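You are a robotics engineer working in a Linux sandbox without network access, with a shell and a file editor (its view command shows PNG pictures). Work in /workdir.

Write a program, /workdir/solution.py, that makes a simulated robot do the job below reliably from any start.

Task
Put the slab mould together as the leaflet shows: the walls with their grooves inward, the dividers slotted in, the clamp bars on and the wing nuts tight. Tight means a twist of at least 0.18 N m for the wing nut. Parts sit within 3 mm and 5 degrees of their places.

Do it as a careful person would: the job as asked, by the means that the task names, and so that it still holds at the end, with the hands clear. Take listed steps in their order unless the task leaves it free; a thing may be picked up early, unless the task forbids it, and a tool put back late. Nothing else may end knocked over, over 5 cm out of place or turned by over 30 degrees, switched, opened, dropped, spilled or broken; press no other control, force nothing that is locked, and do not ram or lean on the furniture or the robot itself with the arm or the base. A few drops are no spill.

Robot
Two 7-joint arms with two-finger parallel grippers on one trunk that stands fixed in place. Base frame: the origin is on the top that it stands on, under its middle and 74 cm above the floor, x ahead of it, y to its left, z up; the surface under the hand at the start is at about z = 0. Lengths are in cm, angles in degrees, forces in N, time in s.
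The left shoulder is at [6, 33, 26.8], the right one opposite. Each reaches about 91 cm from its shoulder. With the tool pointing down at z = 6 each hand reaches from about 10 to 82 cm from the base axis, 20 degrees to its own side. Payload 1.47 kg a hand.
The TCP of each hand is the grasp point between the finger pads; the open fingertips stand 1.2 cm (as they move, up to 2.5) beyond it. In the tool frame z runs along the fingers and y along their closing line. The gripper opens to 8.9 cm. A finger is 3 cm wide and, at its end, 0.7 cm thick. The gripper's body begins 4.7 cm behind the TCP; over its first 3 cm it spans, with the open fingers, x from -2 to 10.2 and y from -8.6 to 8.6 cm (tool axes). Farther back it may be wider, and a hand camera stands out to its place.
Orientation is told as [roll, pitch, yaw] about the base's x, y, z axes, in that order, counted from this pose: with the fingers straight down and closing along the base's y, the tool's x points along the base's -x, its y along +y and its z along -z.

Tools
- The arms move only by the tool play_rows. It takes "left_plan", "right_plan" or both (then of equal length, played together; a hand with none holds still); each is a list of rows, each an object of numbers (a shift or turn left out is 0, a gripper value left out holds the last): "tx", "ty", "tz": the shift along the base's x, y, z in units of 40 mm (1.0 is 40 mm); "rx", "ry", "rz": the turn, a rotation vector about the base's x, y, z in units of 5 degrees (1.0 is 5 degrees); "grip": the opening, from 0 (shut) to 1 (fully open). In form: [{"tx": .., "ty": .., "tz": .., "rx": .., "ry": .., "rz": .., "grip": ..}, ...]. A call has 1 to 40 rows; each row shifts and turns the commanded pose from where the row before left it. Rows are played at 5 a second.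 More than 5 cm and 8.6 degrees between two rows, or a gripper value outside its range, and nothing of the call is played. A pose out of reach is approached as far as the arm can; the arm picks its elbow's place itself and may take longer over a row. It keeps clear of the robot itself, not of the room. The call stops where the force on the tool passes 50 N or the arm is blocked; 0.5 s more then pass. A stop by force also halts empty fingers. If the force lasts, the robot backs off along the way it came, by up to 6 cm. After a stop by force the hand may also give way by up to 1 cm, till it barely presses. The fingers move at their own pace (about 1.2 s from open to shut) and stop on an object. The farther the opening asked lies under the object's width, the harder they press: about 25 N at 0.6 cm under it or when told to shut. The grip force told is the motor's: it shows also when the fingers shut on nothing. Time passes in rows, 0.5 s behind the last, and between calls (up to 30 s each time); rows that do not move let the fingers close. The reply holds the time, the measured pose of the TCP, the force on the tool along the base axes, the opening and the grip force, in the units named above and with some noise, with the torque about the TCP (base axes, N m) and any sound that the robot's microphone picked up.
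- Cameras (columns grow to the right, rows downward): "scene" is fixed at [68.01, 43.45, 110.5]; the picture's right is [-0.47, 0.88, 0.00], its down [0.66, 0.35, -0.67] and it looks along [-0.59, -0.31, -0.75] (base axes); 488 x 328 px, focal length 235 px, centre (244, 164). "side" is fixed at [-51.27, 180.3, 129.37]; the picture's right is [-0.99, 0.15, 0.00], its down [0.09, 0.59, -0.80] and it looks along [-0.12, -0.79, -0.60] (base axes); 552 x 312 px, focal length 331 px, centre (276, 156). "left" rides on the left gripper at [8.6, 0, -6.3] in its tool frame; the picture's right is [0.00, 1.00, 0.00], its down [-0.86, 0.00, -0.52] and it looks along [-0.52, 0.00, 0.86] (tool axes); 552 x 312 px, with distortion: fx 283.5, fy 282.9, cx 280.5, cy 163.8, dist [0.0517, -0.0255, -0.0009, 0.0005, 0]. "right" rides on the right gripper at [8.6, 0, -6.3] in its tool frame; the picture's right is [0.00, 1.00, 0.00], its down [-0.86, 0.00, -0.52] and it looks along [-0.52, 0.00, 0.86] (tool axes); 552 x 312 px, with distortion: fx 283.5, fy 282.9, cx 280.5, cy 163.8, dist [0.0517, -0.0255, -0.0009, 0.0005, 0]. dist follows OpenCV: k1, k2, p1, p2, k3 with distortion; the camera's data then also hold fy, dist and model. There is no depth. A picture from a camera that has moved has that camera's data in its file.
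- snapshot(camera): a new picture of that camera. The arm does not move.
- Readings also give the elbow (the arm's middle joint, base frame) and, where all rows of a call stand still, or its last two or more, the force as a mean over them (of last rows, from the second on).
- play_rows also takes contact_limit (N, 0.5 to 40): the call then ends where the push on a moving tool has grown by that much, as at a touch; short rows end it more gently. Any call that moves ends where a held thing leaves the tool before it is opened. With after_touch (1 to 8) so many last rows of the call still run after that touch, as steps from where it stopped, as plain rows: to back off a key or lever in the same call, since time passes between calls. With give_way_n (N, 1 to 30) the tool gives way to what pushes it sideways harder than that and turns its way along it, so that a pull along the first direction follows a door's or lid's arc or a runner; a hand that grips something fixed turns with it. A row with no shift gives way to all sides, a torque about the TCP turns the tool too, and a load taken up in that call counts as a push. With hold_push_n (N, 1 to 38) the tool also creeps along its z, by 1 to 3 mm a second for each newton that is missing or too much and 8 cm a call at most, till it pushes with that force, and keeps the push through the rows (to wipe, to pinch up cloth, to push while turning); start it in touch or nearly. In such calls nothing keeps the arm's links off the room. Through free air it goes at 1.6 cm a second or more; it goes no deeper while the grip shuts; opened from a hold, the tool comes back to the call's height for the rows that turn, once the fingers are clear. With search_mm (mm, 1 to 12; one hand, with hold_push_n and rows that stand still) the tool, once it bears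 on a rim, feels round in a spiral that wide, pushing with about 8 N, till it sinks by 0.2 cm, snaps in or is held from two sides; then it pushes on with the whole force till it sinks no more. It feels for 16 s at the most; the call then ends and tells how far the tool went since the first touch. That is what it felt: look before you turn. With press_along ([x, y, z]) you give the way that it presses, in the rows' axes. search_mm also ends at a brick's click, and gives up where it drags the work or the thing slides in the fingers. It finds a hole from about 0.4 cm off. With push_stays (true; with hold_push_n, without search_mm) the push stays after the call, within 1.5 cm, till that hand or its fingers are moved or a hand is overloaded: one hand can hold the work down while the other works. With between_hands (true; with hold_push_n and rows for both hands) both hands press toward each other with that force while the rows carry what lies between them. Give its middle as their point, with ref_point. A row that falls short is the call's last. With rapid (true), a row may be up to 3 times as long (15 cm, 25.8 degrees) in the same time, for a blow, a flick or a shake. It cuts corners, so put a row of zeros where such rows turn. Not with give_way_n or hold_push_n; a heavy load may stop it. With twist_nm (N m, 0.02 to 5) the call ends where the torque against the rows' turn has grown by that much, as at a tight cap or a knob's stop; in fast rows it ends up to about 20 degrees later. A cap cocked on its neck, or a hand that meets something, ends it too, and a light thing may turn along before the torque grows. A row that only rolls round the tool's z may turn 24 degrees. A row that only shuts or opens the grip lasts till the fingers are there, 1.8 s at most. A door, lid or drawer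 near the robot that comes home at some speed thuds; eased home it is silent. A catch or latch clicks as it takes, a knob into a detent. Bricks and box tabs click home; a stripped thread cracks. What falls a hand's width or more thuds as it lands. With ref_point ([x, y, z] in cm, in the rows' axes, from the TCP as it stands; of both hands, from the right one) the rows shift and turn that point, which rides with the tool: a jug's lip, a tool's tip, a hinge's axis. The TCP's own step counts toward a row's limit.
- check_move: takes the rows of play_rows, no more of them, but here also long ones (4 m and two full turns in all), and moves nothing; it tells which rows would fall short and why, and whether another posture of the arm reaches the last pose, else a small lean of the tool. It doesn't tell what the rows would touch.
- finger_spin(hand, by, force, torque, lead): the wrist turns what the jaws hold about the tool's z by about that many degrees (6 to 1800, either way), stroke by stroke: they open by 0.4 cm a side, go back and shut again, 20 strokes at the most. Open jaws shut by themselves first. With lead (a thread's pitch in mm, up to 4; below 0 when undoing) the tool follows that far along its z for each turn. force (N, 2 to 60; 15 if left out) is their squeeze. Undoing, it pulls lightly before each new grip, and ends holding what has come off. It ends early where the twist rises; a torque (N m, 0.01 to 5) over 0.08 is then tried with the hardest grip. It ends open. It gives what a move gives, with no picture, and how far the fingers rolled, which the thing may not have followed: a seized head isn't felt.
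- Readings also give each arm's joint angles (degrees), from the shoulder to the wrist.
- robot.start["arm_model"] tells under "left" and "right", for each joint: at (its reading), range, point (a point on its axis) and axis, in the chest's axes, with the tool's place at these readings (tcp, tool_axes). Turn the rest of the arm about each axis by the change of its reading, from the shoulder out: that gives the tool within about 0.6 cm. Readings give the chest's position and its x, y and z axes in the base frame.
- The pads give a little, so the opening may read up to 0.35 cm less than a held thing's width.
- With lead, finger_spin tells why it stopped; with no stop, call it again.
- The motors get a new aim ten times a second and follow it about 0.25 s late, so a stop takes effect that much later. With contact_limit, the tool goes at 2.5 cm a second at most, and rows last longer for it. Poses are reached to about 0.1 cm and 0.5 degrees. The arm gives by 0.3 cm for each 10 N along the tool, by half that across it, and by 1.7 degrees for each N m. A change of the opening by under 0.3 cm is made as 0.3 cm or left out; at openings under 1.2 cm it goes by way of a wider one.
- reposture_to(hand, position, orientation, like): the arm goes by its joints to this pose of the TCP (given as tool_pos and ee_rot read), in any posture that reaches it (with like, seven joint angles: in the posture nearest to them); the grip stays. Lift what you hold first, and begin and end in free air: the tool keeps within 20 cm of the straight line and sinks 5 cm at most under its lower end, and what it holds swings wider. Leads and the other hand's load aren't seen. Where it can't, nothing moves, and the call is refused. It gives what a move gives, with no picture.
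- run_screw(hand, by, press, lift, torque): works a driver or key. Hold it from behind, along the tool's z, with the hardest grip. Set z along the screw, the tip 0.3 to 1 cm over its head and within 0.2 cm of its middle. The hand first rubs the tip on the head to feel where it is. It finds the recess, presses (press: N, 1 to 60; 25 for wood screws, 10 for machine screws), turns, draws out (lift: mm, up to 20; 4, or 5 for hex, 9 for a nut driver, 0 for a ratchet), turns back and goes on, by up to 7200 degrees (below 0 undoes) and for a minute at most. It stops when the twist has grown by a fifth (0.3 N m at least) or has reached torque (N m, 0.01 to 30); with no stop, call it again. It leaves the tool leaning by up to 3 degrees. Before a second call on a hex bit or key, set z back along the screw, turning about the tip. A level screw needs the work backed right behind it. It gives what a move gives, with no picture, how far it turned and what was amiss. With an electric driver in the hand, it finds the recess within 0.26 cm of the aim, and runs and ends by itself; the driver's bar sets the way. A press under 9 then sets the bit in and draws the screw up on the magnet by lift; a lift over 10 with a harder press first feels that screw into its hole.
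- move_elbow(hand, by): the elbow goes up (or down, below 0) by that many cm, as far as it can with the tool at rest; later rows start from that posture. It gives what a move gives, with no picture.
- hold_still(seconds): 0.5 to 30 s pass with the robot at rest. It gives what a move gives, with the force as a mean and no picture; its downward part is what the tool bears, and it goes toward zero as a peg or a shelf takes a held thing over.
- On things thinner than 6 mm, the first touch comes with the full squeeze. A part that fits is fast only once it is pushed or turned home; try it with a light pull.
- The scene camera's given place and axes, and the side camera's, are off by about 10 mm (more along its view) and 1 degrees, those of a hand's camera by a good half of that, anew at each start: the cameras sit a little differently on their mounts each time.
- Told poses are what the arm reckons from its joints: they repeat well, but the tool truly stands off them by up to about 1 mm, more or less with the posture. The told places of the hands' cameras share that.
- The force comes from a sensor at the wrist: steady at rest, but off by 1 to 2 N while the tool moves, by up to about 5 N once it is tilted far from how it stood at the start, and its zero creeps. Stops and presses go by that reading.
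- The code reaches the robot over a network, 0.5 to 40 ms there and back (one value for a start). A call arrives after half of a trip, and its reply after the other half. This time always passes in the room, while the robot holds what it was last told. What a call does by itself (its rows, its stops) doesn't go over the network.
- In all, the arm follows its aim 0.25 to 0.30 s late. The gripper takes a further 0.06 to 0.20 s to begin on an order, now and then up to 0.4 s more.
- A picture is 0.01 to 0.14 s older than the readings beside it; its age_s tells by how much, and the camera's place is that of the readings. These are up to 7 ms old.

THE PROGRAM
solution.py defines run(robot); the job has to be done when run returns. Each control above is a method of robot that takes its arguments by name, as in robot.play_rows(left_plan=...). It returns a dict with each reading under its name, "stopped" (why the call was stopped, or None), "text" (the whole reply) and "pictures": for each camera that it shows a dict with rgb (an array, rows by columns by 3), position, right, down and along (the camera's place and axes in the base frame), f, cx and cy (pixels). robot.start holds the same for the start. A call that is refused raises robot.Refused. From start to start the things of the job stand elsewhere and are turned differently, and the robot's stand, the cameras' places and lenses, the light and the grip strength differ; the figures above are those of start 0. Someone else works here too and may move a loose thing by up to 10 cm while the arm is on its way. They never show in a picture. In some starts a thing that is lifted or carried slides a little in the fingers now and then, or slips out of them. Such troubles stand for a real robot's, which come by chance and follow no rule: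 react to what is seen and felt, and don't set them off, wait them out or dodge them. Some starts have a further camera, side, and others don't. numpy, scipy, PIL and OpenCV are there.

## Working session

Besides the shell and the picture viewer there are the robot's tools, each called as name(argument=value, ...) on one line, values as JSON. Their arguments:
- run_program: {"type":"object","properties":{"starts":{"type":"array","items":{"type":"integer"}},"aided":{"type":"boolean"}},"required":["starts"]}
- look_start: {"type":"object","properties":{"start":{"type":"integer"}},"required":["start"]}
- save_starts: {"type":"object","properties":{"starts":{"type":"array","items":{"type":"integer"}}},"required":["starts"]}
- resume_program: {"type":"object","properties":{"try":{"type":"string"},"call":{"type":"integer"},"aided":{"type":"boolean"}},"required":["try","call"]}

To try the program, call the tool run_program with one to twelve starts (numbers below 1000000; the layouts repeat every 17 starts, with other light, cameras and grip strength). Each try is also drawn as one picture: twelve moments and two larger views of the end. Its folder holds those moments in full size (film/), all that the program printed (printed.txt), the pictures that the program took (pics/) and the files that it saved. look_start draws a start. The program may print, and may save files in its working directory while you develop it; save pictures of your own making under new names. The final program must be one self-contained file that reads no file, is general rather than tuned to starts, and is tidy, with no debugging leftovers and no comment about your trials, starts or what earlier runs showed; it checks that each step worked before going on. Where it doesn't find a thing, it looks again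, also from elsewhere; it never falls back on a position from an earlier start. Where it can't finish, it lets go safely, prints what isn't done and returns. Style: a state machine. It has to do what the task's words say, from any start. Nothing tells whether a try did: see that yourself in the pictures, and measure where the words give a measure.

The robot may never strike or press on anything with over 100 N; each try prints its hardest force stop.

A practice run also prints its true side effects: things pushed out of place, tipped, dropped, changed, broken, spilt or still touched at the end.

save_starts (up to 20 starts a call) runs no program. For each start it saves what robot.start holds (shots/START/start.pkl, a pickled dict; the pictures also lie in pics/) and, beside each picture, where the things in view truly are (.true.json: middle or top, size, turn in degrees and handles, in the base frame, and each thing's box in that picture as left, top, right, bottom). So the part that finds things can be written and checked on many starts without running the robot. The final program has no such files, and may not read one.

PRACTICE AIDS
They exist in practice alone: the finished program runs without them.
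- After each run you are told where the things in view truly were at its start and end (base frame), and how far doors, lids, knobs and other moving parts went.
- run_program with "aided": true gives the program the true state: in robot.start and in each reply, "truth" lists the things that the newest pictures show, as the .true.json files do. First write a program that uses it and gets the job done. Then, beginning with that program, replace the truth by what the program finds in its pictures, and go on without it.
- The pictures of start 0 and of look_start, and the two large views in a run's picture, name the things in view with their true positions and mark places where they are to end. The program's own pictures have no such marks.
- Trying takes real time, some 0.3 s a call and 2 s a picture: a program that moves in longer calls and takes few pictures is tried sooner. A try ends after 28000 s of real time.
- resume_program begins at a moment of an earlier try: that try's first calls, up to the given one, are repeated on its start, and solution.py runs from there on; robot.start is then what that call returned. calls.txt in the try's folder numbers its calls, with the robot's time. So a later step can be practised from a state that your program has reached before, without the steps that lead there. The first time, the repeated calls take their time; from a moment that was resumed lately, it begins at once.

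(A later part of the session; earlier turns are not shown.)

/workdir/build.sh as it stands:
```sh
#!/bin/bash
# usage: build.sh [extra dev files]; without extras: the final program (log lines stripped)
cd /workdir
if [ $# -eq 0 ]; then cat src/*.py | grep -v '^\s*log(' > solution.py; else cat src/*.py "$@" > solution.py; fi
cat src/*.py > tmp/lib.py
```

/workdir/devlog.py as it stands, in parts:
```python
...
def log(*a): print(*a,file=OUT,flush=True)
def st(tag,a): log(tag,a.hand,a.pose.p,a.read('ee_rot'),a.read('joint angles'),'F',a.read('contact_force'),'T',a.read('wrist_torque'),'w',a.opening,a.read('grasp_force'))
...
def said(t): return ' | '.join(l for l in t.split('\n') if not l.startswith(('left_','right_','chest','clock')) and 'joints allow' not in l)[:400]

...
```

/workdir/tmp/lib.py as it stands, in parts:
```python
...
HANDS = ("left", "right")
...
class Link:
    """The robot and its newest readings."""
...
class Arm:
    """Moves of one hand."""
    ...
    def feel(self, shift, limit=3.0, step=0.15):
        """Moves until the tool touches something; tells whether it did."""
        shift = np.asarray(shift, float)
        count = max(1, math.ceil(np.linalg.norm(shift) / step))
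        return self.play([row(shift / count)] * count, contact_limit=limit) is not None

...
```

run_program(starts=[102,103,104,105,106,107,108,109,110,111,112,113], aided=false)

```text
start 102: the program ran to its end; ended at 2962 s after 1713 calls; force stops 0; side effects: none; picture: runs/043_start102/film.png
truly, at the start (base frame, cm): slab mould base middle [28.8, -4.2, 4.7], turned 179.0 degrees; long wall middle [35.9, 20.0, 3.3], turned -180.0 degrees; short wall middle [35.9, 30.0, 3.3], turned -180.0 degrees; one-slot divider middle [35.9, -23.9, 3.0], turned -180.0 degrees; clamp bar middle [32.9, -32.4, 1.4], turned -180.0 degrees; long wall middle [35.9, 15.0, 3.3], turned -180.0 degrees; short wall middle [35.9, 25.0, 3.3], turned -180.0 degrees; one-slot divider middle [35.9, -27.6, 3.0], turned -180.0 degrees; clamp bar middle [32.9, -37.6, 1.4], turned -180.0 degrees; two-slot divider middle [35.9, -20.2, 3.0], turned -180.0 degrees; wing nut middle [8.0, 6.3, 0.6], turned 53.0 degrees; wing nut middle [45.4, 34.6, 0.6], turned 52.0 degrees; wing nut middle [44.7, 7.8, 0.6], turned -144.0 degrees; wing nut middle [36.7, 36.7, 0.6], turned 69.0 degrees; leaflet middle [58.6, -2.1, 13.3], turned -90.0 degrees; parts holder middle [32.9, -29.2, 1.0], turned -90.0 degrees
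truly, at the end (base frame, cm): slab mould base middle [28.8, -4.3, 4.7], turned 179.0 degrees; long wall middle [28.7, -13.2, 4.5], turned -1.0 degrees; short wall middle [19.9, -4.2, 4.5], turned -91.0 degrees; one-slot divider middle [31.8, -4.4, 4.8], turned 89.0 degrees; clamp bar middle [37.8, -4.4, 7.6], turned -91.0 degrees; long wall middle [29.0, 4.5, 4.5], turned 179.0 degrees; short wall middle [37.9, -4.5, 4.5], turned 89.0 degrees; one-slot divider middle [26.0, -4.3, 4.8], turned 89.0 degrees; clamp bar middle [19.9, -4.1, 7.6], turned -91.0 degrees; two-slot divider middle [28.9, -4.4, 4.8], turned -1.0 degrees; wing nut middle [37.7, -15.5, 9.2], turned -133.0 degrees; wing nut middle [19.7, -15.2, 9.2], turned -79.0 degrees; wing nut middle [20.0, 6.8, 9.2], turned 177.0 degrees; wing nut middle [38.0, 6.5, 9.2], turned -43.0 degrees; green cake slice middle [23.4, -58.4, 3.1], turned -90.0 degrees; pink cake slice middle [23.4, -48.6, 3.1], turned 90.0 degrees
Setback: the wing nut did not go in.
A wing nut bears a twist of 0.43 N m.
A wing nut bears a twist of 0.46 N m.
A wing nut bears a twist of 0.37 N m.
A wing nut bears a twist of 0.43 N m.
A wing nut bears a twist of 0.53 N m.
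A wing nut bears a twist of 0.55 N m.
A wing nut bears a twist of 0.46 N m.
A wing nut bears a twist of 0.53 N m.
The mould is put together.

start 103: the program ran to its end; ended at 3027 s after 1711 calls; force stops 0; side effects: none; picture: runs/043_start103/film.png
truly, at the start (base frame, cm): slab mould base middle [60.2, -35.3, 4.7], turned -42.0 degrees; long wall middle [46.6, -17.0, 3.3], turned -135.0 degrees; short wall middle [39.5, -10.0, 3.3], turned -135.0 degrees; one-slot divider middle [72.7, -54.4, 3.0], turned -135.0 degrees; clamp bar middle [76.6, -62.6, 1.4], turned -135.0 degrees; long wall middle [50.1, -20.6, 3.3], turned -135.0 degrees; short wall middle [43.1, -13.5, 3.3], turned -135.0 degrees; one-slot divider middle [75.3, -57.0, 3.0], turned -135.0 degrees; clamp bar middle [80.3, -66.2, 1.4], turned -135.0 degrees; two-slot divider middle [70.0, -51.8, 3.0], turned -135.0 degrees; wing nut middle [42.8, -50.1, 0.6], turned 129.0 degrees; wing nut middle [42.5, 2.5, 0.6], turned -164.0 degrees; parts holder middle [42.7, -17.4, 1.0], turned -45.0 degrees; leaflet middle [78.0, -15.5, 13.3], turned -46.0 degrees
truly, at the end (base frame, cm): slab mould base middle [60.2, -35.2, 4.7], turned -43.0 degrees; long wall middle [66.2, -28.8, 4.5], turned 137.0 degrees; short wall middle [66.9, -41.3, 4.5], turned 47.0 degrees; one-slot divider middle [58.2, -33.3, 4.8], turned -133.0 degrees; clamp bar middle [53.6, -29.2, 7.6], turned -133.0 degrees; long wall middle [54.3, -41.8, 4.5], turned -43.0 degrees; short wall middle [53.6, -29.2, 4.5], turned -133.0 degrees; one-slot divider middle [62.4, -37.2, 4.8], turned -133.0 degrees; clamp bar middle [66.9, -41.4, 7.6], turned 47.0 degrees; two-slot divider middle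 [60.2, -35.3, 4.8], turned 138.0 degrees; wing nut middle [74.3, -33.2, 9.2], turned -123.0 degrees; wing nut middle [46.1, -37.2, 9.2], turned -143.0 degrees
Setback: no way was found to fetch a clamp bar.
Setback: the clamp bar had to be pushed free.
Setback: the clamp bar had to be pushed free.
Setback: the clamp bar had to be pushed free.
Setback: the clamp bar had to be pushed free.
Setback: the wing nut has turned in the right hand.
A wing nut bears a twist of 0.37 N m.
A wing nut bears a twist of 0.39 N m.
A wing nut bears a twist of 0.37 N m.
A wing nut bears a twist of 0.41 N m.
A wing nut bears a twist of 0.57 N m.
A wing nut bears a twist of 0.61 N m.
A wing nut bears a twist of 0.50 N m.
A wing nut bears a twist of 0.42 N m.
The mould is put together.

start 104: the program ran to its end; ended at 3824 s after 2139 calls; force stops 0; side effects: none; picture: runs/043_start104/film.png
truly, at the start (base frame, cm): slab mould base middle [29.5, -2.3, 4.7], turned -85.0 degrees; long wall middle [35.9, 20.0, 3.3], turned -180.0 degrees; short wall middle [35.9, 30.0, 3.3], turned -180.0 degrees; one-slot divider middle [34.3, -24.2, 3.0], turned -177.0 degrees; clamp bar middle [31.7, -32.9, 1.4], turned -177.0 degrees; long wall middle [35.9, 15.0, 3.3], turned -180.0 degrees; short wall middle [35.9, 25.0, 3.3], turned -180.0 degrees; one-slot divider middle [34.5, -27.9, 3.0], turned -177.0 degrees; clamp bar middle [31.9, -38.1, 1.4], turned -177.0 degrees; two-slot divider middle [34.2, -20.5, 3.0], turned -177.0 degrees; wing nut middle [43.5, 36.3, 0.6], turned 83.0 degrees; leaflet middle [58.8, -5.3, 13.3], turned -89.0 degrees; parts holder middle [32.9, 22.5, 1.0], turned -90.0 degrees; parts holder middle [31.6, -29.6, 1.0], turned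 -87.0 degrees; soap blackberry middle [42.4, -46.0, 1.4], turned -90.0 degrees; green cake slice middle [33.1, -48.6, 3.1], turned 90.0 degrees
truly, at the end (base frame, cm): slab mould base middle [29.5, -2.4, 4.7], turned -84.0 degrees; long wall middle [20.8, -3.2, 4.5], turned -85.0 degrees; short wall middle [30.4, -11.4, 4.5], turned 6.0 degrees; one-slot divider middle [29.8, -5.3, 4.8], turned -175.0 degrees; clamp bar middle [28.7, 6.7, 7.6], turned -174.0 degrees; long wall middle [38.3, -1.6, 4.5], turned 96.0 degrees; short wall middle [28.7, 6.6, 4.5], turned -174.0 degrees; one-slot divider middle [29.3, 0.4, 4.8], turned -174.0 degrees; clamp bar middle [30.4, -11.3, 7.6], turned -175.0 degrees; two-slot divider middle [29.5, -2.4, 4.8], turned 95.0 degrees; wing nut middle [41.3, -10.3, 9.2], turned 8.0 degrees; green cake slice middle [23.4, -58.4, 3.1], turned -90.0 degrees; pink cake slice middle [23.4, -48.6, 3.1], turned 90.0 degrees; cake stand middle [29.4, -77.0, 2.6], turned -90.0 degrees; pink cake slice middle [33.1, -58.4, 3.1], turned -90.0 degrees; green cake slice middle [33.1, -48.6, 3.1], turned 90.0 degrees
truly, parts that move: window handle turns from 0 (shut) to 90 (open) degrees: 0 at the start, 0 to 0 on the way, 0 at the end
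Setback: the short wall slipped out of the right hand.
Setback: the short wall slipped out of the left hand.
Setback: the fingers missed the wing nut.
Setback: the wing nut had to be pushed free.
Setback: the wing nut slipped out of the left hand.
Setback: the wing nut had to be pushed free.
Setback: the wing nut had to be pushed free.
Setback: the left hand did not arrive: it fell short.
Setback: the left hand did not arrive: it fell short.
Setback: the wing nut slipped out of the right hand.
Setback: the wing nut slipped out of the left hand.
Setback: the wing nut slipped out of the left hand.
A wing nut bears a twist of 0.37 N m.
A wing nut bears a twist of 0.40 N m.
A wing nut bears a twist of 0.39 N m.
A wing nut bears a twist of 0.37 N m.
A wing nut bears a twist of 0.60 N m.
A wing nut bears a twist of 0.61 N m.
A wing nut bears a twist of 0.40 N m.
A wing nut bears a twist of 0.42 N m.
The mould is put together.

start 105: the program ran to its end; ended at 2698 s after 1597 calls; force stops 0; side effects: none; picture: runs/043_start105/film.png
truly, at the start (base frame, cm): slab mould base middle [34.5, -3.4, 4.7], turned -86.0 degrees; long wall middle [35.9, 20.0, 3.3], turned -180.0 degrees; short wall middle [35.9, 30.0, 3.3], turned -180.0 degrees; one-slot divider middle [35.9, -23.9, 3.0], turned -180.0 degrees; clamp bar middle [32.9, -32.4, 1.4], turned -180.0 degrees; long wall middle [35.9, 15.0, 3.3], turned -180.0 degrees; short wall middle [35.9, 25.0, 3.3], turned -180.0 degrees; one-slot divider middle [35.9, -27.6, 3.0], turned -180.0 degrees; clamp bar middle [30.6, -38.4, 1.4], turned 11.0 degrees; two-slot divider middle [35.9, -20.2, 3.0], turned -180.0 degrees; wing nut middle [33.1, 38.6, 0.6], turned 176.0 degrees; wing nut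 middle [55.4, 30.9, 0.6], turned 36.0 degrees; parts holder middle [32.9, -29.2, 1.0], turned -90.0 degrees; green cake slice middle [33.1, -48.6, 3.1], turned 90.0 degrees; soap blackberry middle [42.4, -46.0, 1.4], turned -90.0 degrees; leaflet middle [59.4, -3.0, 13.3], turned -90.0 degrees
truly, at the end (base frame, cm): slab mould base middle [34.5, -3.5, 4.7], turned -85.0 degrees; long wall middle [25.7, -4.3, 4.5], turned -85.0 degrees; short wall middle [35.3, -12.5, 4.5], turned 5.0 degrees; one-slot divider middle [34.7, -6.5, 4.8], turned -175.0 degrees; clamp bar middle [35.3, -12.4, 7.6], turned -175.0 degrees; long wall middle [43.3, -2.8, 4.5], turned 95.0 degrees; short wall middle [33.8, 5.5, 4.5], turned -175.0 degrees; one-slot divider middle [34.3, -0.7, 4.8], turned -175.0 degrees; clamp bar middle [33.9, 5.5, 7.6], turned 5.0 degrees; two-slot divider middle [34.5, -3.6, 4.8], turned -85.0 degrees; wing nut middle [46.2, -11.6, 9.2], turned -177.0 degrees; wing nut middle [44.7, 6.4, 9.2], turned -158.0 degrees; green cake slice middle [23.4, -58.4, 3.1], turned -90.0 degrees; pink cake slice middle [23.4, -48.6, 3.1], turned 90.0 degrees; cake stand middle [29.4, -77.0, 2.6], turned -90.0 degrees; pink cake slice middle [33.1, -58.4, 3.1], turned -90.0 degrees
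A wing nut bears a twist of 0.43 N m.
A wing nut bears a twist of 0.40 N m.
A wing nut bears a twist of 0.40 N m.
A wing nut bears a twist of 0.37 N m.
A wing nut bears a twist of 0.60 N m.
A wing nut bears a twist of 0.65 N m.
A wing nut bears a twist of 0.36 N m.
A wing nut bears a twist of 0.43 N m.
The mould is put together.

start 106: the program ran to its end; ended at 2835 s after 1623 calls; force stops 0; side effects: none; picture: runs/043_start106/film.png
truly, at the start (base frame, cm): slab mould base middle [30.4, -13.5, 4.7], turned -90.0 degrees; long wall middle [31.6, 11.1, 3.3], turned 178.0 degrees; short wall middle [31.9, 21.1, 3.3], turned 178.0 degrees; one-slot divider middle [30.9, -33.9, 3.0], turned -180.0 degrees; clamp bar middle [27.9, -42.4, 1.4], turned -180.0 degrees; long wall middle [31.4, 6.1, 3.3], turned 178.0 degrees; short wall middle [31.7, 16.1, 3.3], turned 178.0 degrees; one-slot divider middle [30.9, -37.6, 3.0], turned -180.0 degrees; clamp bar middle [27.9, -47.6, 1.4], turned -180.0 degrees; two-slot divider middle [30.9, -30.2, 3.0], turned -180.0 degrees; wing nut middle [35.3, 27.3, 0.6], turned 11.0 degrees; leaflet middle [54.4, -13.0, 13.3], turned -90.0 degrees; parts holder middle [27.9, -39.2, 1.0], turned -90.0 degrees; parts holder middle [28.7, 13.7, 1.0], turned -92.0 degrees; soap blackberry middle [37.4, -56.0, 1.4], turned -90.0 degrees; green cake slice middle [28.1, -58.6, 3.1], turned 90.0 degrees
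truly, at the end (base frame, cm): slab mould base middle [30.2, -13.4, 4.7], turned -91.0 degrees; long wall middle [39.1, -13.5, 4.5], turned 89.0 degrees; short wall middle [30.2, -22.4, 4.5], turned -1.0 degrees; one-slot divider middle [30.4, -10.5, 4.8], turned 179.0 degrees; clamp bar middle [30.2, -22.4, 7.6], turned 179.0 degrees; long wall middle [21.5, -13.3, 4.5], turned -91.0 degrees; short wall middle [30.4, -4.4, 4.5], turned 179.0 degrees; one-slot divider middle [30.3, -16.3, 4.8], turned -1.0 degrees; clamp bar middle [30.4, -4.4, 7.6], turned -1.0 degrees; two-slot divider middle [30.3, -13.4, 4.8], turned 89.0 degrees; wing nut middle [41.3, -4.5, 9.2], turned -166.0 degrees; wing nut middle [41.1, -22.5, 9.2], turned -175.0 degrees; green cake slice middle [18.4, -68.4, 3.1], turned -90.0 degrees; pink cake slice middle [18.4, -58.6, 3.1], turned 90.0 degrees; pink cake slice middle [28.1, -68.4, 3.1], turned -90.0 degrees; green cake slice middle [28.1, -58.6, 3.1], turned 90.0 degrees
A wing nut bears a twist of 0.37 N m.
A wing nut bears a twist of 0.42 N m.
A wing nut bears a twist of 0.37 N m.
A wing nut bears a twist of 0.39 N m.
A wing nut bears a twist of 0.51 N m.
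A wing nut bears a twist of 0.58 N m.
A wing nut bears a twist of 0.44 N m.
A wing nut bears a twist of 0.39 N m.
The mould is put together.

start 107: the program ran to its end; ended at 3325 s after 1806 calls; force stops 1, the hardest at 50 N; side effects: none; picture: runs/043_start107/film.png
truly, at the start (base frame, cm): slab mould base middle [31.6, -14.0, 4.7], turned -89.0 degrees; long wall middle [34.9, 8.3, 3.3], turned 179.0 degrees; short wall middle [35.1, 18.3, 3.3], turned 179.0 degrees; one-slot divider middle [35.1, -34.0, 3.0], turned 180.0 degrees; clamp bar middle [41.3, -42.2, 1.4], turned -6.0 degrees; long wall middle [34.8, 3.3, 3.3], turned 179.0 degrees; short wall middle [35.0, 13.3, 3.3], turned 179.0 degrees; one-slot divider middle [35.1, -37.7, 3.0], turned 180.0 degrees; clamp bar middle [37.3, -48.4, 1.4], turned -174.0 degrees; two-slot divider middle [35.1, -30.3, 3.0], turned 180.0 degrees; wing nut middle [39.1, 25.6, 0.6], turned -40.0 degrees; soap blackberry middle [42.4, -56.0, 1.4], turned -90.0 degrees; soap blackberry middle [42.4, -61.0, 1.4], turned -90.0 degrees; parts holder middle [32.1, -39.3, 1.0], turned -90.0 degrees; leaflet middle [58.6, -9.7, 13.3], turned -87.0 degrees; big soap raspberry middle [42.4, -66.0, 1.4], turned -90.0 degrees
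truly, at the end (base frame, cm): slab mould base middle [31.5, -13.9, 4.7], turned -89.0 degrees; long wall middle [40.3, -13.7, 4.5], turned 91.0 degrees; short wall middle [31.7, -22.8, 4.5], turned -179.0 degrees; one-slot divider middle [31.5, -16.6, 4.8], turned -179.0 degrees; clamp bar middle [31.7, -22.8, 7.6], turned 1.0 degrees; long wall middle [22.7, -13.9, 4.5], turned -89.0 degrees; short wall middle [31.3, -4.8, 4.5], turned -179.0 degrees; one-slot divider middle [31.5, -10.9, 4.8], turned -179.0 degrees; clamp bar middle [31.4, -4.8, 7.6], turned -179.0 degrees; two-slot divider middle [31.5, -13.8, 4.8], turned -89.0 degrees; wing nut middle [42.3, -4.7, 9.2], turned -166.0 degrees; wing nut middle [42.6, -22.7, 9.2], turned -110.0 degrees; green cake slice middle [23.4, -68.4, 3.1], turned -90.0 degrees; pink cake slice middle [23.4, -58.6, 3.1], turned 90.0 degrees; pink cake slice middle [33.1, -68.4, 3.1], turned -90.0 degrees; green cake slice middle [33.1, -58.6, 3.1], turned 90.0 degrees
Setback: the short wall slipped out of the right hand.
Setback: the fingers met something at the wing nut.
A wing nut bears a twist of 0.40 N m.
A wing nut bears a twist of 0.37 N m.
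A wing nut bears a twist of 0.42 N m.
A wing nut bears a twist of 0.54 N m.
A wing nut bears a twist of 0.53 N m.
A wing nut bears a twist of 0.54 N m.
A wing nut bears a twist of 0.43 N m.
A wing nut bears a twist of 0.60 N m.
The mould is put together.

start 108: the program ran to its end; ended at 2747 s after 1617 calls; force stops 0; side effects: none; picture: runs/043_start108/film.png
truly, at the start (base frame, cm): slab mould base middle [32.9, -3.0, 4.7], turned -93.0 degrees; long wall middle [35.9, 20.0, 3.3], turned 180.0 degrees; short wall middle [35.9, 30.0, 3.3], turned 180.0 degrees; one-slot divider middle [35.8, -25.0, 3.0], turned -180.0 degrees; clamp bar middle [32.8, -33.6, 1.4], turned -180.0 degrees; long wall middle [35.9, 15.0, 3.3], turned 180.0 degrees; short wall middle [35.9, 25.0, 3.3], turned 180.0 degrees; one-slot divider middle [35.8, -28.7, 3.0], turned -180.0 degrees; clamp bar middle [32.8, -38.8, 1.4], turned -180.0 degrees; two-slot divider middle [35.8, -21.3, 3.0], turned -180.0 degrees; wing nut middle [14.7, 26.5, 0.6], turned 65.0 degrees; wing nut middle [32.4, 35.3, 0.6], turned 44.0 degrees; wing nut middle [12.2, -7.1, 0.6], turned 72.0 degrees; leaflet middle [59.5, -3.0, 13.3], turned -89.0 degrees; parts holder middle [32.9, 22.5, 1.0], turned -90.0 degrees; parts holder middle [32.8, -30.3, 1.0], turned -90.0 degrees
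truly, at the end (base frame, cm): slab mould base middle [32.8, -3.0, 4.7], turned -93.0 degrees; long wall middle [24.1, -2.6, 4.5], turned -93.0 degrees; short wall middle [32.4, -12.0, 4.5], turned -3.0 degrees; one-slot divider middle [32.7, -5.9, 4.8], turned 177.0 degrees; clamp bar middle [33.4, 6.0, 7.6], turned 177.0 degrees; long wall middle [41.7, -3.4, 4.5], turned 87.0 degrees; short wall middle [33.4, 6.0, 4.5], turned 177.0 degrees; one-slot divider middle [33.1, -0.1, 4.8], turned 177.0 degrees; clamp bar middle [32.5, -11.9, 7.6], turned 177.0 degrees; two-slot divider middle [32.9, -3.0, 4.8], turned -93.0 degrees; wing nut middle [22.3, 6.5, 9.2], turned -18.0 degrees; wing nut middle [43.4, -12.5, 9.2], turned 175.0 degrees; wing nut middle [44.3, 5.5, 9.2], turned 129.0 degrees; green cake slice middle [23.4, -58.4, 3.1], turned -90.0 degrees; pink cake slice middle [23.4, -48.6, 3.1], turned 90.0 degrees; cake stand middle [29.4, -77.0, 2.6], turned -90.0 degrees
Setback: the fingers missed the clamp bar.
A wing nut bears a twist of 0.42 N m.
A wing nut bears a twist of 0.42 N m.
A wing nut bears a twist of 0.38 N m.
A wing nut bears a twist of 0.40 N m.
A wing nut bears a twist of 0.61 N m.
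A wing nut bears a twist of 0.64 N m.
A wing nut bears a twist of 0.41 N m.
A wing nut bears a twist of 0.46 N m.
The mould is put together.

start 109: the program ran to its end; ended at 2043 s after 970 calls; force stops 0; side effects: none; picture: runs/043_start109/film.png
truly, at the start (base frame, cm): slab mould base middle [30.1, -33.4, 4.7], turned -90.0 degrees; long wall middle [35.9, -10.0, 3.3], turned -180.0 degrees; short wall middle [35.9, 0.0, 3.3], turned -180.0 degrees; one-slot divider middle [34.9, -54.7, 3.0], turned 179.0 degrees; clamp bar middle [31.8, -63.2, 1.4], turned 179.0 degrees; long wall middle [35.9, -15.0, 3.3], turned -180.0 degrees; short wall middle [35.9, -5.0, 3.3], turned -180.0 degrees; one-slot divider middle [34.9, -58.4, 3.0], turned 179.0 degrees; clamp bar middle [38.4, -70.0, 1.5], turned 12.0 degrees; two-slot divider middle [35.0, -51.0, 3.0], turned 179.0 degrees; wing nut middle [41.4, 3.7, 0.9], turned -180.0 degrees; pink cake slice middle [23.4, -78.6, 3.1], turned 90.0 degrees; parts holder middle [32.9, -7.5, 1.0], turned -90.0 degrees; green cake slice middle [23.4, -88.4, 3.1], turned -90.0 degrees; green cake slice middle [33.1, -78.6, 3.1], turned 90.0 degrees; leaflet middle [59.6, -30.5, 13.3], turned -91.0 degrees
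truly, at the end (base frame, cm): slab mould base middle [30.5, -33.4, 4.7], turned -90.0 degrees; long wall middle [39.3, -33.4, 4.5], turned 91.0 degrees; short wall middle [36.8, 2.5, 3.3], turned 172.0 degrees; one-slot divider middle [34.9, -54.7, 3.0], turned 179.0 degrees; clamp bar middle [31.8, -63.2, 1.4], turned 179.0 degrees; long wall middle [20.1, -9.4, 3.3], turned 167.0 degrees; short wall middle [36.1, -2.4, 3.3], turned 172.0 degrees; one-slot divider middle [34.9, -58.4, 3.0], turned 179.0 degrees; clamp bar middle [38.4, -70.0, 1.5], turned 12.0 degrees; two-slot divider middle [35.0, -51.0, 3.0], turned 179.0 degrees; wing nut middle [3.3, -14.8, 0.6], turned -106.0 degrees; wing nut middle [12.4, -18.1, 0.6], turned -17.0 degrees; pink cake slice middle [23.4, -78.6, 3.1], turned 90.0 degrees; parts holder middle [31.9, -59.9, 1.0], turned -91.0 degrees; green cake slice middle [33.1, -78.6, 3.1], turned 90.0 degrees; green cake slice middle [23.4, -88.4, 3.1], turned -90.0 degrees
Setback: no way was found to fetch a long wall.
Setback: the long wall had to be pushed free.
Setback: the long wall had to be pushed free.
Setback: the long wall had to be pushed free.
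Setback: the long wall had to be pushed free.
Setback: the long wall had to be pushed free.
Setback: the long wall had to be pushed free.
Setback: the long wall had to be pushed free.
Setback: the long wall had to be pushed free.
Setback: the long wall had to be pushed free.
Setback: the long wall had to be pushed free.
Setback: the long wall had to be pushed free.
Setback: the long wall had to be pushed free.
Setback: the long wall had to be pushed free.
Setback: the long wall had to be pushed free.
Setback: the long wall had to be pushed free.
Setback: the long wall had to be pushed free.
Not done: long wall, short wall, short wall, two-slot divider, one-slot divider, one-slot divider, clamp bar, clamp bar, wing nut, wing nut, wing nut, wing nut, tightening the wing nuts.

start 110: the program ran to its end; ended at 2832 s after 1581 calls; force stops 0; side effects: none; picture: runs/043_start110/film.png
truly, at the start (base frame, cm): slab mould base middle [29.5, -13.7, 4.7], turned -89.0 degrees; long wall middle [35.2, 9.0, 3.3], turned -176.0 degrees; short wall middle [34.5, 19.0, 3.3], turned -176.0 degrees; one-slot divider middle [36.5, -33.8, 3.0], turned 178.0 degrees; clamp bar middle [33.2, -42.2, 1.4], turned 178.0 degrees; long wall middle [35.5, 4.0, 3.3], turned -176.0 degrees; short wall middle [34.8, 14.0, 3.3], turned -176.0 degrees; one-slot divider middle [36.4, -37.5, 3.0], turned 178.0 degrees; clamp bar middle [33.0, -47.4, 1.4], turned 178.0 degrees; two-slot divider middle [36.7, -30.1, 3.0], turned 178.0 degrees; parts holder middle [33.3, -39.0, 1.0], turned -92.0 degrees; leaflet middle [59.8, -14.7, 13.3], turned -91.0 degrees; soap blackberry middle [42.4, -56.0, 1.4], turned -90.0 degrees; green cake slice middle [33.1,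 -58.6, 3.1], turned 90.0 degrees; soap blackberry middle [42.4, -61.0, 1.4], turned -90.0 degrees; pink cake slice middle [23.4, -58.6, 3.1], turned 90.0 degrees
truly, at the end (base frame, cm): slab mould base middle [29.5, -13.6, 4.7], turned -89.0 degrees; long wall middle [38.3, -13.5, 4.5], turned 91.0 degrees; short wall middle [29.7, -22.6, 4.5], turned 0.0 degrees; one-slot divider middle [29.5, -10.7, 4.8], turned -180.0 degrees; clamp bar middle [29.7, -22.5, 7.6], turned -179.0 degrees; long wall middle [20.7, -13.6, 4.5], turned -89.0 degrees; short wall middle [29.4, -4.6, 4.5], turned -179.0 degrees; one-slot divider middle [29.6, -16.4, 4.8], turned 0.0 degrees; clamp bar middle [29.5, -4.6, 7.6], turned -180.0 degrees; two-slot divider middle [29.5, -13.6, 4.8], turned -89.0 degrees; wing nut middle [40.6, -22.5, 9.2], turned -113.0 degrees; wing nut middle [40.4, -4.5, 9.2], turned -101.0 degrees; green cake slice middle [23.4, -68.4, 3.1], turned -90.0 degrees; pink cake slice middle [23.4, -58.6, 3.1], turned 90.0 degrees; pink cake slice middle [33.1, -68.4, 3.1], turned -90.0 degrees; green cake slice middle [33.1, -58.6, 3.1], turned 90.0 degrees
truly, parts that move: window handle turns from 0 (shut) to 90 (open) degrees: 0 at the start, 0 to 0 on the way, 0 at the end
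Setback: the long wall slipped out of the right hand.
Setback: the wing nut slipped out of the right hand.
A wing nut bears a twist of 0.37 N m.
A wing nut bears a twist of 0.41 N m.
A wing nut bears a twist of 0.36 N m.
A wing nut bears a twist of 0.45 N m.
A wing nut bears a twist of 0.61 N m.
A wing nut bears a twist of 0.57 N m.
A wing nut bears a twist of 0.38 N m.
A wing nut bears a twist of 0.50 N m.
The mould is put together.

start 111: the program ran to its end; ended at 2934 s after 1686 calls; force stops 0; side effects: none; picture: runs/043_start111/film.png
truly, at the start (base frame, cm): slab mould base middle [34.2, -12.7, 4.7], turned -180.0 degrees; long wall middle [35.9, 10.0, 3.3], turned -180.0 degrees; short wall middle [35.9, 20.0, 3.3], turned -180.0 degrees; one-slot divider middle [32.1, -34.1, 3.0], turned -180.0 degrees; clamp bar middle [29.1, -42.6, 1.4], turned -180.0 degrees; long wall middle [35.9, 5.0, 3.3], turned -180.0 degrees; short wall middle [35.9, 15.0, 3.3], turned -180.0 degrees; one-slot divider middle [32.1, -37.8, 3.0], turned -180.0 degrees; clamp bar middle [29.1, -47.8, 1.4], turned -180.0 degrees; two-slot divider middle [32.1, -30.4, 3.0], turned -180.0 degrees; green cake slice middle [33.1, -58.6, 3.1], turned 90.0 degrees; parts holder middle [29.1, -39.4, 1.0], turned -90.0 degrees; soap blackberry middle [42.4, -56.0, 1.4], turned -90.0 degrees; parts holder middle [32.9, 12.5, 1.0], turned -90.0 degrees; soap blackberry middle [42.4, -61.0, 1.4], turned -90.0 degrees; pink cake slice middle [23.4, -58.6, 3.1], turned 90.0 degrees
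truly, at the end (base frame, cm): slab mould base middle [34.4, -12.8, 4.7], turned -180.0 degrees; long wall middle [34.5, -21.6, 4.5], turned 0.0 degrees; short wall middle [25.4, -12.9, 4.5], turned -90.0 degrees; one-slot divider middle [37.3, -12.8, 4.8], turned -90.0 degrees; clamp bar middle [43.5, -12.7, 7.6], turned -90.0 degrees; long wall middle [34.4, -4.0, 4.5], turned -180.0 degrees; short wall middle [43.4, -12.8, 4.5], turned 90.0 degrees; one-slot divider middle [31.6, -12.8, 4.8], turned -90.0 degrees; clamp bar middle [25.5, -12.8, 7.6], turned -90.0 degrees; two-slot divider middle [34.4, -12.8, 4.8], turned 0.0 degrees; wing nut middle [43.4, -23.8, 9.2], turned -106.0 degrees; wing nut middle [25.3, -1.8, 9.2], turned -36.0 degrees; green cake slice middle [23.4, -68.4, 3.1], turned -90.0 degrees; pink cake slice middle [23.4, -58.6, 3.1], turned 90.0 degrees; pink cake slice middle [33.1, -68.4, 3.1], turned -90.0 degrees; green cake slice middle [33.1, -58.6, 3.1], turned 90.0 degrees
Setback: the long wall slipped out of the right hand.
Setback: the short wall slipped out of the right hand.
Setback: the short wall slipped out of the left hand.
A wing nut bears a twist of 0.40 N m.
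A wing nut bears a twist of 0.36 N m.
A wing nut bears a twist of 0.42 N m.
A wing nut bears a twist of 0.36 N m.
A wing nut bears a twist of 0.59 N m.
A wing nut bears a twist of 0.63 N m.
A wing nut bears a twist of 0.48 N m.
A wing nut bears a twist of 0.40 N m.
The mould is put together.

start 112: the program ran to its end; ended at 2972 s after 1714 calls; force stops 0; side effects: none; picture: runs/043_start112/film.png
truly, at the start (base frame, cm): slab mould base middle [30.4, -12.7, 4.7], turned -93.0 degrees; long wall middle [35.9, 10.0, 3.3], turned -180.0 degrees; short wall middle [35.9, 20.0, 3.3], turned -180.0 degrees; one-slot divider middle [35.9, -33.9, 3.0], turned -180.0 degrees; clamp bar middle [32.9, -42.4, 1.4], turned -180.0 degrees; long wall middle [35.9, 5.0, 3.3], turned -180.0 degrees; short wall middle [35.9, 15.0, 3.3], turned -180.0 degrees; one-slot divider middle [35.9, -37.6, 3.0], turned -180.0 degrees; clamp bar middle [32.9, -47.6, 1.4], turned -180.0 degrees; two-slot divider middle [35.9, -30.2, 3.0], turned -180.0 degrees; parts holder middle [32.9, -39.2, 1.0], turned -90.0 degrees; parts holder middle [32.9, 12.5, 1.0], turned -90.0 degrees; leaflet middle [59.7, -13.2, 13.3], turned -88.0 degrees; soap blackberry middle [42.4, -56.0, 1.4], turned -90.0 degrees; green cake slice middle [33.1, -58.6, 3.1], turned 90.0 degrees; soap blackberry middle [42.4, -61.0, 1.4], turned -90.0 degrees
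truly, at the end (base frame, cm): slab mould base middle [30.1, -12.5, 4.7], turned -93.0 degrees; long wall middle [39.0, -13.0, 4.5], turned 87.0 degrees; short wall middle [29.7, -21.5, 4.5], turned -3.0 degrees; one-slot divider middle [30.1, -15.3, 4.8], turned -3.0 degrees; clamp bar middle [30.8, -3.5, 7.6], turned 177.0 degrees; long wall middle [21.4, -12.0, 4.5], turned -93.0 degrees; short wall middle [30.7, -3.5, 4.5], turned 177.0 degrees; one-slot divider middle [30.4, -9.6, 4.8], turned 177.0 degrees; clamp bar middle [29.7, -21.4, 7.6], turned 176.0 degrees; two-slot divider middle [30.2, -12.5, 4.8], turned -93.0 degrees; wing nut middle [18.6, -20.8, 9.2], turned -101.0 degrees; wing nut middle [41.7, -4.2, 9.2], turned -153.0 degrees; wing nut middle [40.6, -22.2, 9.2], turned -118.0 degrees; green cake slice middle [23.4, -68.4, 3.1], turned -90.0 degrees; pink cake slice middle [23.4, -58.6, 3.1], turned 90.0 degrees; pink cake slice middle [33.1, -68.4, 3.1], turned -90.0 degrees
Setback: the long wall slipped out of the right hand.
Setback: the short wall slipped out of the right hand.
A wing nut bears a twist of 0.42 N m.
A wing nut bears a twist of 0.44 N m.
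A wing nut bears a twist of 0.41 N m.
A wing nut bears a twist of 0.41 N m.
A wing nut bears a twist of 0.60 N m.
A wing nut bears a twist of 0.61 N m.
A wing nut bears a twist of 0.51 N m.
A wing nut bears a twist of 0.43 N m.
The mould is put together.

start 113: the program ran to its end; ended at 2744 s after 1552 calls; force stops 0; side effects: none; picture: runs/043_start113/film.png
truly, at the start (base frame, cm): slab mould base middle [32.8, -21.9, 4.7], turned -88.0 degrees; long wall middle [35.9, 0.0, 3.3], turned 180.0 degrees; short wall middle [35.9, 10.0, 3.3], turned 180.0 degrees; one-slot divider middle [34.4, -43.9, 3.0], turned 180.0 degrees; clamp bar middle [31.4, -52.4, 1.4], turned 180.0 degrees; long wall middle [35.9, -5.0, 3.3], turned 180.0 degrees; short wall middle [35.9, 5.0, 3.3], turned 180.0 degrees; one-slot divider middle [34.4, -47.6, 3.0], turned 180.0 degrees; clamp bar middle [31.4, -57.6, 1.4], turned 180.0 degrees; two-slot divider middle [34.4, -40.2, 3.0], turned 180.0 degrees; parts holder middle [31.4, -49.2, 1.0], turned -90.0 degrees; soap blackberry middle [42.4, -66.0, 1.4], turned -90.0 degrees; green cake slice middle [33.1, -68.6, 3.1], turned 90.0 degrees; soap blackberry middle [42.4, -71.0, 1.4], turned -90.0 degrees; leaflet middle [59.4, -23.0, 13.3], turned -90.0 degrees; parts holder middle [32.9, 2.5, 1.0], turned -90.0 degrees
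truly, at the end (base frame, cm): slab mould base middle [32.6, -22.0, 4.7], turned -88.0 degrees; long wall middle [41.4, -21.7, 4.5], turned 92.0 degrees; short wall middle [32.9, -31.0, 4.5], turned 2.0 degrees; one-slot divider middle [32.7, -24.8, 4.8], turned -178.0 degrees; clamp bar middle [32.9, -31.0, 7.6], turned -178.0 degrees; long wall middle [23.8, -22.2, 4.5], turned -88.0 degrees; short wall middle [32.4, -13.0, 4.5], turned -178.0 degrees; one-slot divider middle [32.5, -19.1, 4.8], turned -178.0 degrees; clamp bar middle [32.4, -13.0, 7.6], turned -179.0 degrees; two-slot divider middle [32.6, -21.9, 4.8], turned 92.0 degrees; wing nut middle [21.8, -31.3, 9.2], turned -121.0 degrees; wing nut middle [43.8, -30.7, 9.2], turned -104.0 degrees; pink cake slice middle [23.4, -68.6, 3.1], turned 90.0 degrees; green cake slice middle [23.4, -78.4, 3.1], turned -90.0 degrees; green cake slice middle [33.1, -68.6, 3.1], turned 90.0 degrees; pink cake slice middle [33.1, -78.4, 3.1], turned -90.0 degrees
truly, parts that move: window handle turns from 0 (shut) to 90 (open) degrees: 0 at the start, 0 to 0 on the way, 0 at the end
A wing nut bears a twist of 0.46 N m.
A wing nut bears a twist of 0.40 N m.
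A wing nut bears a twist of 0.45 N m.
A wing nut bears a twist of 0.42 N m.
A wing nut bears a twist of 0.51 N m.
A wing nut bears a twist of 0.51 N m.
A wing nut bears a twist of 0.46 N m.
A wing nut bears a twist of 0.46 N m.
The mould is put together.
```

View /workdir/runs/043_start109/film.png

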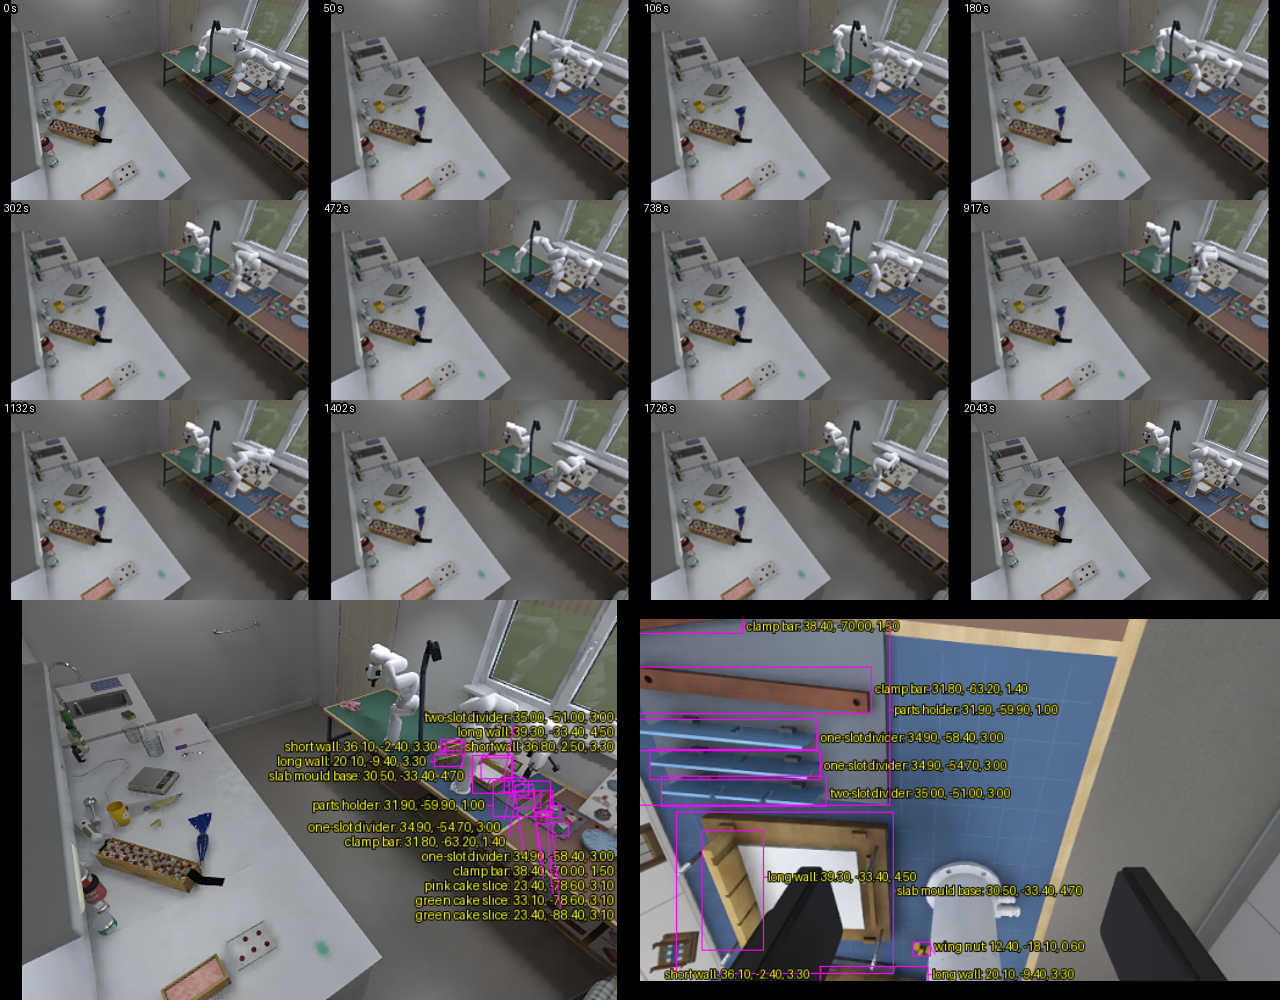

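```bash
cd /workdir; sed -n 112,145p runs/043_start109/calls.txt | tr '\n' ';'; ls runs/043_start109/pics | sed -n 56,80p | tr '\n' ' '; ls runs/043_start109
```

```text
112 229.3 s play_rows;113 229.3 s snapshot;114 232.9 s play_rows;115 234.1 s reposture_to;116 237.6 s play_rows;117 237.6 s snapshot;118 241.3 s play_rows;119 244.8 s play_rows;120 245.9 s play_rows;121 245.9 s snapshot;122 249.5 s play_rows;123 253.1 s play_rows;124 254.2 s play_rows;125 254.2 s snapshot;126 286.1 s play_rows;127 290.5 s play_rows;128 290.5 s snapshot;129 291.9 s play_rows;130 294.4 s play_rows;131 295.7 s play_rows;132 297.1 s play_rows;133 298.8 s play_rows;134 300.1 s play_rows;135 300.1 s snapshot;136 302.4 s play_rows;137 304.6 s play_rows;138 305.9 s reposture_to;139 308.7 s play_rows;140 308.7 s snapshot;141 310.0 s play_rows;142 312.9 s play_rows;143 314.5 s play_rows;144 315.4 s play_rows;145 316.7 s play_rows;1002_right.png 1005_right.json 1005_right.png 1007_right.json 1007_right.png 1011_right.json 1011_right.png 1021_left.json 1021_left.png 104_right.json 104_right.png 117_left.json 117_left.png 121_left.json 121_left.png 132_right.json 132_right.png 136_right.json 136_right.png 141_right.json 141_right.png 145_right.json 145_right.png 150_right.json 150_right.png calls.txt
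film
film.png
pics
printed.txt
solution.py
```

```bash
cd /workdir; cat > exp14.py <<'E'

def run(robot):
    link=Link(robot); arms=[Arm(link,h) for h in HANDS]; arm=arms[1]
    st('start',arm); log(said(link.reading['text']))
    r=arm.feel(4*X+0.15*Z,limit=25,step=0.3)
    log(r,said(link.reading['text'])); st('  ',arm)
    for i in range(12):
        r=arm.feel(0.3*X,limit=25,step=0.3)
        log(i,r,said(link.reading['text'])[:220]); st('  ',arm)
E
./build.sh devlog.py exp14.py
```

```text
(no output)
```

resume_program(try="043_start109", call=131, aided=true)

```text
start 109: the program ran to its end; ended at 306 s after 13 calls; force stops 0; side effects: none; picture: runs/044_start109/film.png
truly, at the start (base frame, cm): slab mould base middle [30.1, -33.4, 4.7], turned -90.0 degrees; long wall middle [35.9, -10.0, 3.3], turned -180.0 degrees; short wall middle [35.9, 0.0, 3.3], turned -180.0 degrees; one-slot divider middle [34.9, -54.7, 3.0], turned 179.0 degrees; clamp bar middle [31.8, -63.2, 1.4], turned 179.0 degrees; long wall middle [35.9, -15.0, 3.3], turned -180.0 degrees; short wall middle [35.9, -5.0, 3.3], turned -180.0 degrees; one-slot divider middle [34.9, -58.4, 3.0], turned 179.0 degrees; clamp bar middle [38.4, -70.0, 1.5], turned 12.0 degrees; two-slot divider middle [35.0, -51.0, 3.0], turned 179.0 degrees; wing nut middle [41.4, 3.7, 0.9], turned -180.0 degrees; pink cake slice middle [23.4, -78.6, 3.1], turned 90.0 degrees; parts holder middle [32.9, -7.5, 1.0], turned -90.0 degrees; green cake slice middle [23.4, -88.4, 3.1], turned -90.0 degrees; green cake slice middle [33.1, -78.6, 3.1], turned 90.0 degrees; leaflet middle [59.6, -30.5, 13.3], turned -91.0 degrees
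truly, at the end (base frame, cm): slab mould base middle [30.5, -33.4, 4.7], turned -90.0 degrees; long wall middle [35.9, -10.0, 3.3], turned -180.0 degrees; short wall middle [35.9, 0.0, 3.3], turned -180.0 degrees; one-slot divider middle [34.9, -54.7, 3.0], turned 179.0 degrees; clamp bar middle [31.8, -63.2, 1.4], turned 179.0 degrees; long wall middle [35.9, -15.0, 3.3], turned -180.0 degrees; short wall middle [35.9, -5.0, 3.3], turned -180.0 degrees; one-slot divider middle [34.9, -58.4, 3.0], turned 179.0 degrees; clamp bar middle [38.4, -70.0, 1.5], turned 12.0 degrees; two-slot divider middle [35.0, -51.0, 3.0], turned 179.0 degrees; wing nut middle [41.4, 3.7, 0.9], turned -180.0 degrees; leaflet middle [59.6, -30.5, 13.3], turned -91.0 degrees; parts holder middle [32.9, -7.5, 1.0], turned -90.0 degrees; parts holder middle [31.9, -59.9, 1.0], turned -91.0 degrees
```

```bash
cd /workdir; sed -e 's/array(\(\[[^]]*\]\))/\1/g; s/  */ /g' runs/044_start109/out.txt | grep -v -E "^[0-9]+ False *$" | cut -c1-260
```

```text
start right [ 39.99 -33.18 4.9 ] [ -0.2 0.1 -90.1] [-18.3 -3.1 18.3 155.3 2.3 27.9 -91.9] F [-0.4 0.2 0.4] T [ 0.07 0.06 -0.12] w 0.79 28.4

True stopped in row 4 (right hand): the force on the tool changed by as much as was asked; the commanded pose now lies on the row's line, as far along as the tool got
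 right [ 40.31 -33.16 5.21] [ -0.2 0.2 -89.9] [-18.1 -3.3 18.1 154.6 2.4 28.7 -92.3] F [ 1.2 -0.1 4.5] T [ 0. 0.01 -0.03] w 0.0 22.1
 right [ 40.4 -33.15 5.22] [ -0.2 0.1 -89.4] [-18.1 -3.1 18.1 154.4 2.2 28.8 -92.6] F [-4.2 -0.1 9.3] T [-0.02 0.19 -0.02] w 0.0 21.9
 right [ 40.63 -33.14 5.23] [ -0.4 0.2 -89.3] [-18.1 -2.6 18.1 153.8 2. 29.1 -92.5] F [-6.1 1.3 10.6] T [-0.18 0.22 -0.09] w 0.0 22.0
 right [ 40.91 -33.12 5.23] [ -0.5 0.2 -89.4] [-18.2 -2.1 18.1 153.2 1.7 29.3 -92.2] F [-5.5 0.6 10.4] T [-0.2 0.24 -0.07] w 0.0 22.2
 right [ 41.35 -33.13 4.96] [ -0.2 0.2 -89.4] [-18.2 -0.9 18.1 152.6 1. 28.4 -91.7] F [1.1 0.8 1.9] T [ 0.03 -0.01 -0.02] w 0.0 22.3
 right [ 41.56 -33.19 4.9 ] [ -0.2 0.2 -89.4] [-18.3 -0.4 18. 152.2 0.6 28.4 -91.4] F [ 0. 0. -0.1] T [-0.01 0.01 0.01] w 0.0 22.7
 right [ 41.89 -33.22 4.91] [ -0.1 0.2 -89.4] [-18.3 0.1 17.9 151.6 0.3 28.5 -91.2] F [-0.1 0.2 0.1] T [-0.04 0. 0. ] w 0.0 22.0
 right [ 42.2 -33.12 4.9 ] [ -0.2 0.2 -89.4] [-18.3 0.6 17.9 151. -0.1 28.6 -90.8] F [0. 0.3 0. ] T [-0.05 0.01 0. ] w 0.0 21.9
 right [ 42.52 -33.16 4.88] [ -0.2 0.2 -89.4] [-18.3 1.2 17.9 150.3 -0.5 28.7 -90.6] F [0. 0.3 0. ] T [-0.04 0.01 0. ] w 0.0 22.1
 right [ 42.82 -33.17 4.87] [ -0.2 0.2 -89.4] [-18.3 1.8 17.8 149.7 -0.8 28.8 -90.4] F [0.2 0.7 0.1] T [-0.1 0.04 0. ] w 0.0 22.4
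 right [ 43.05 -33.19 4.85] [ -0.2 0.2 -89.4] [-18.3 2.2 17.8 149.3 -1.1 28.9 -90.2] F [ 0. 0.2 -0.1] T [-0.03 0.01 0. ] w 0.0 22.5
 right [ 43.38 -33.11 4.84] [ -0.2 0.1 -89.4] [-18.2 2.7 17.7 148.6 -1.4 29. -89.8] F [-0.1 0.1 0.2] T [-0.02 0. 0.01] w 0.0 22.0
 right [ 43.66 -33.15 4.85] [ -0.2 0.2 -89.4] [-18.2 3.2 17.7 148.1 -1.7 29.1 -89.7] F [-0.1 0.2 0.2] T [-0.04 0. 0.01] w 0.0 22.2
```

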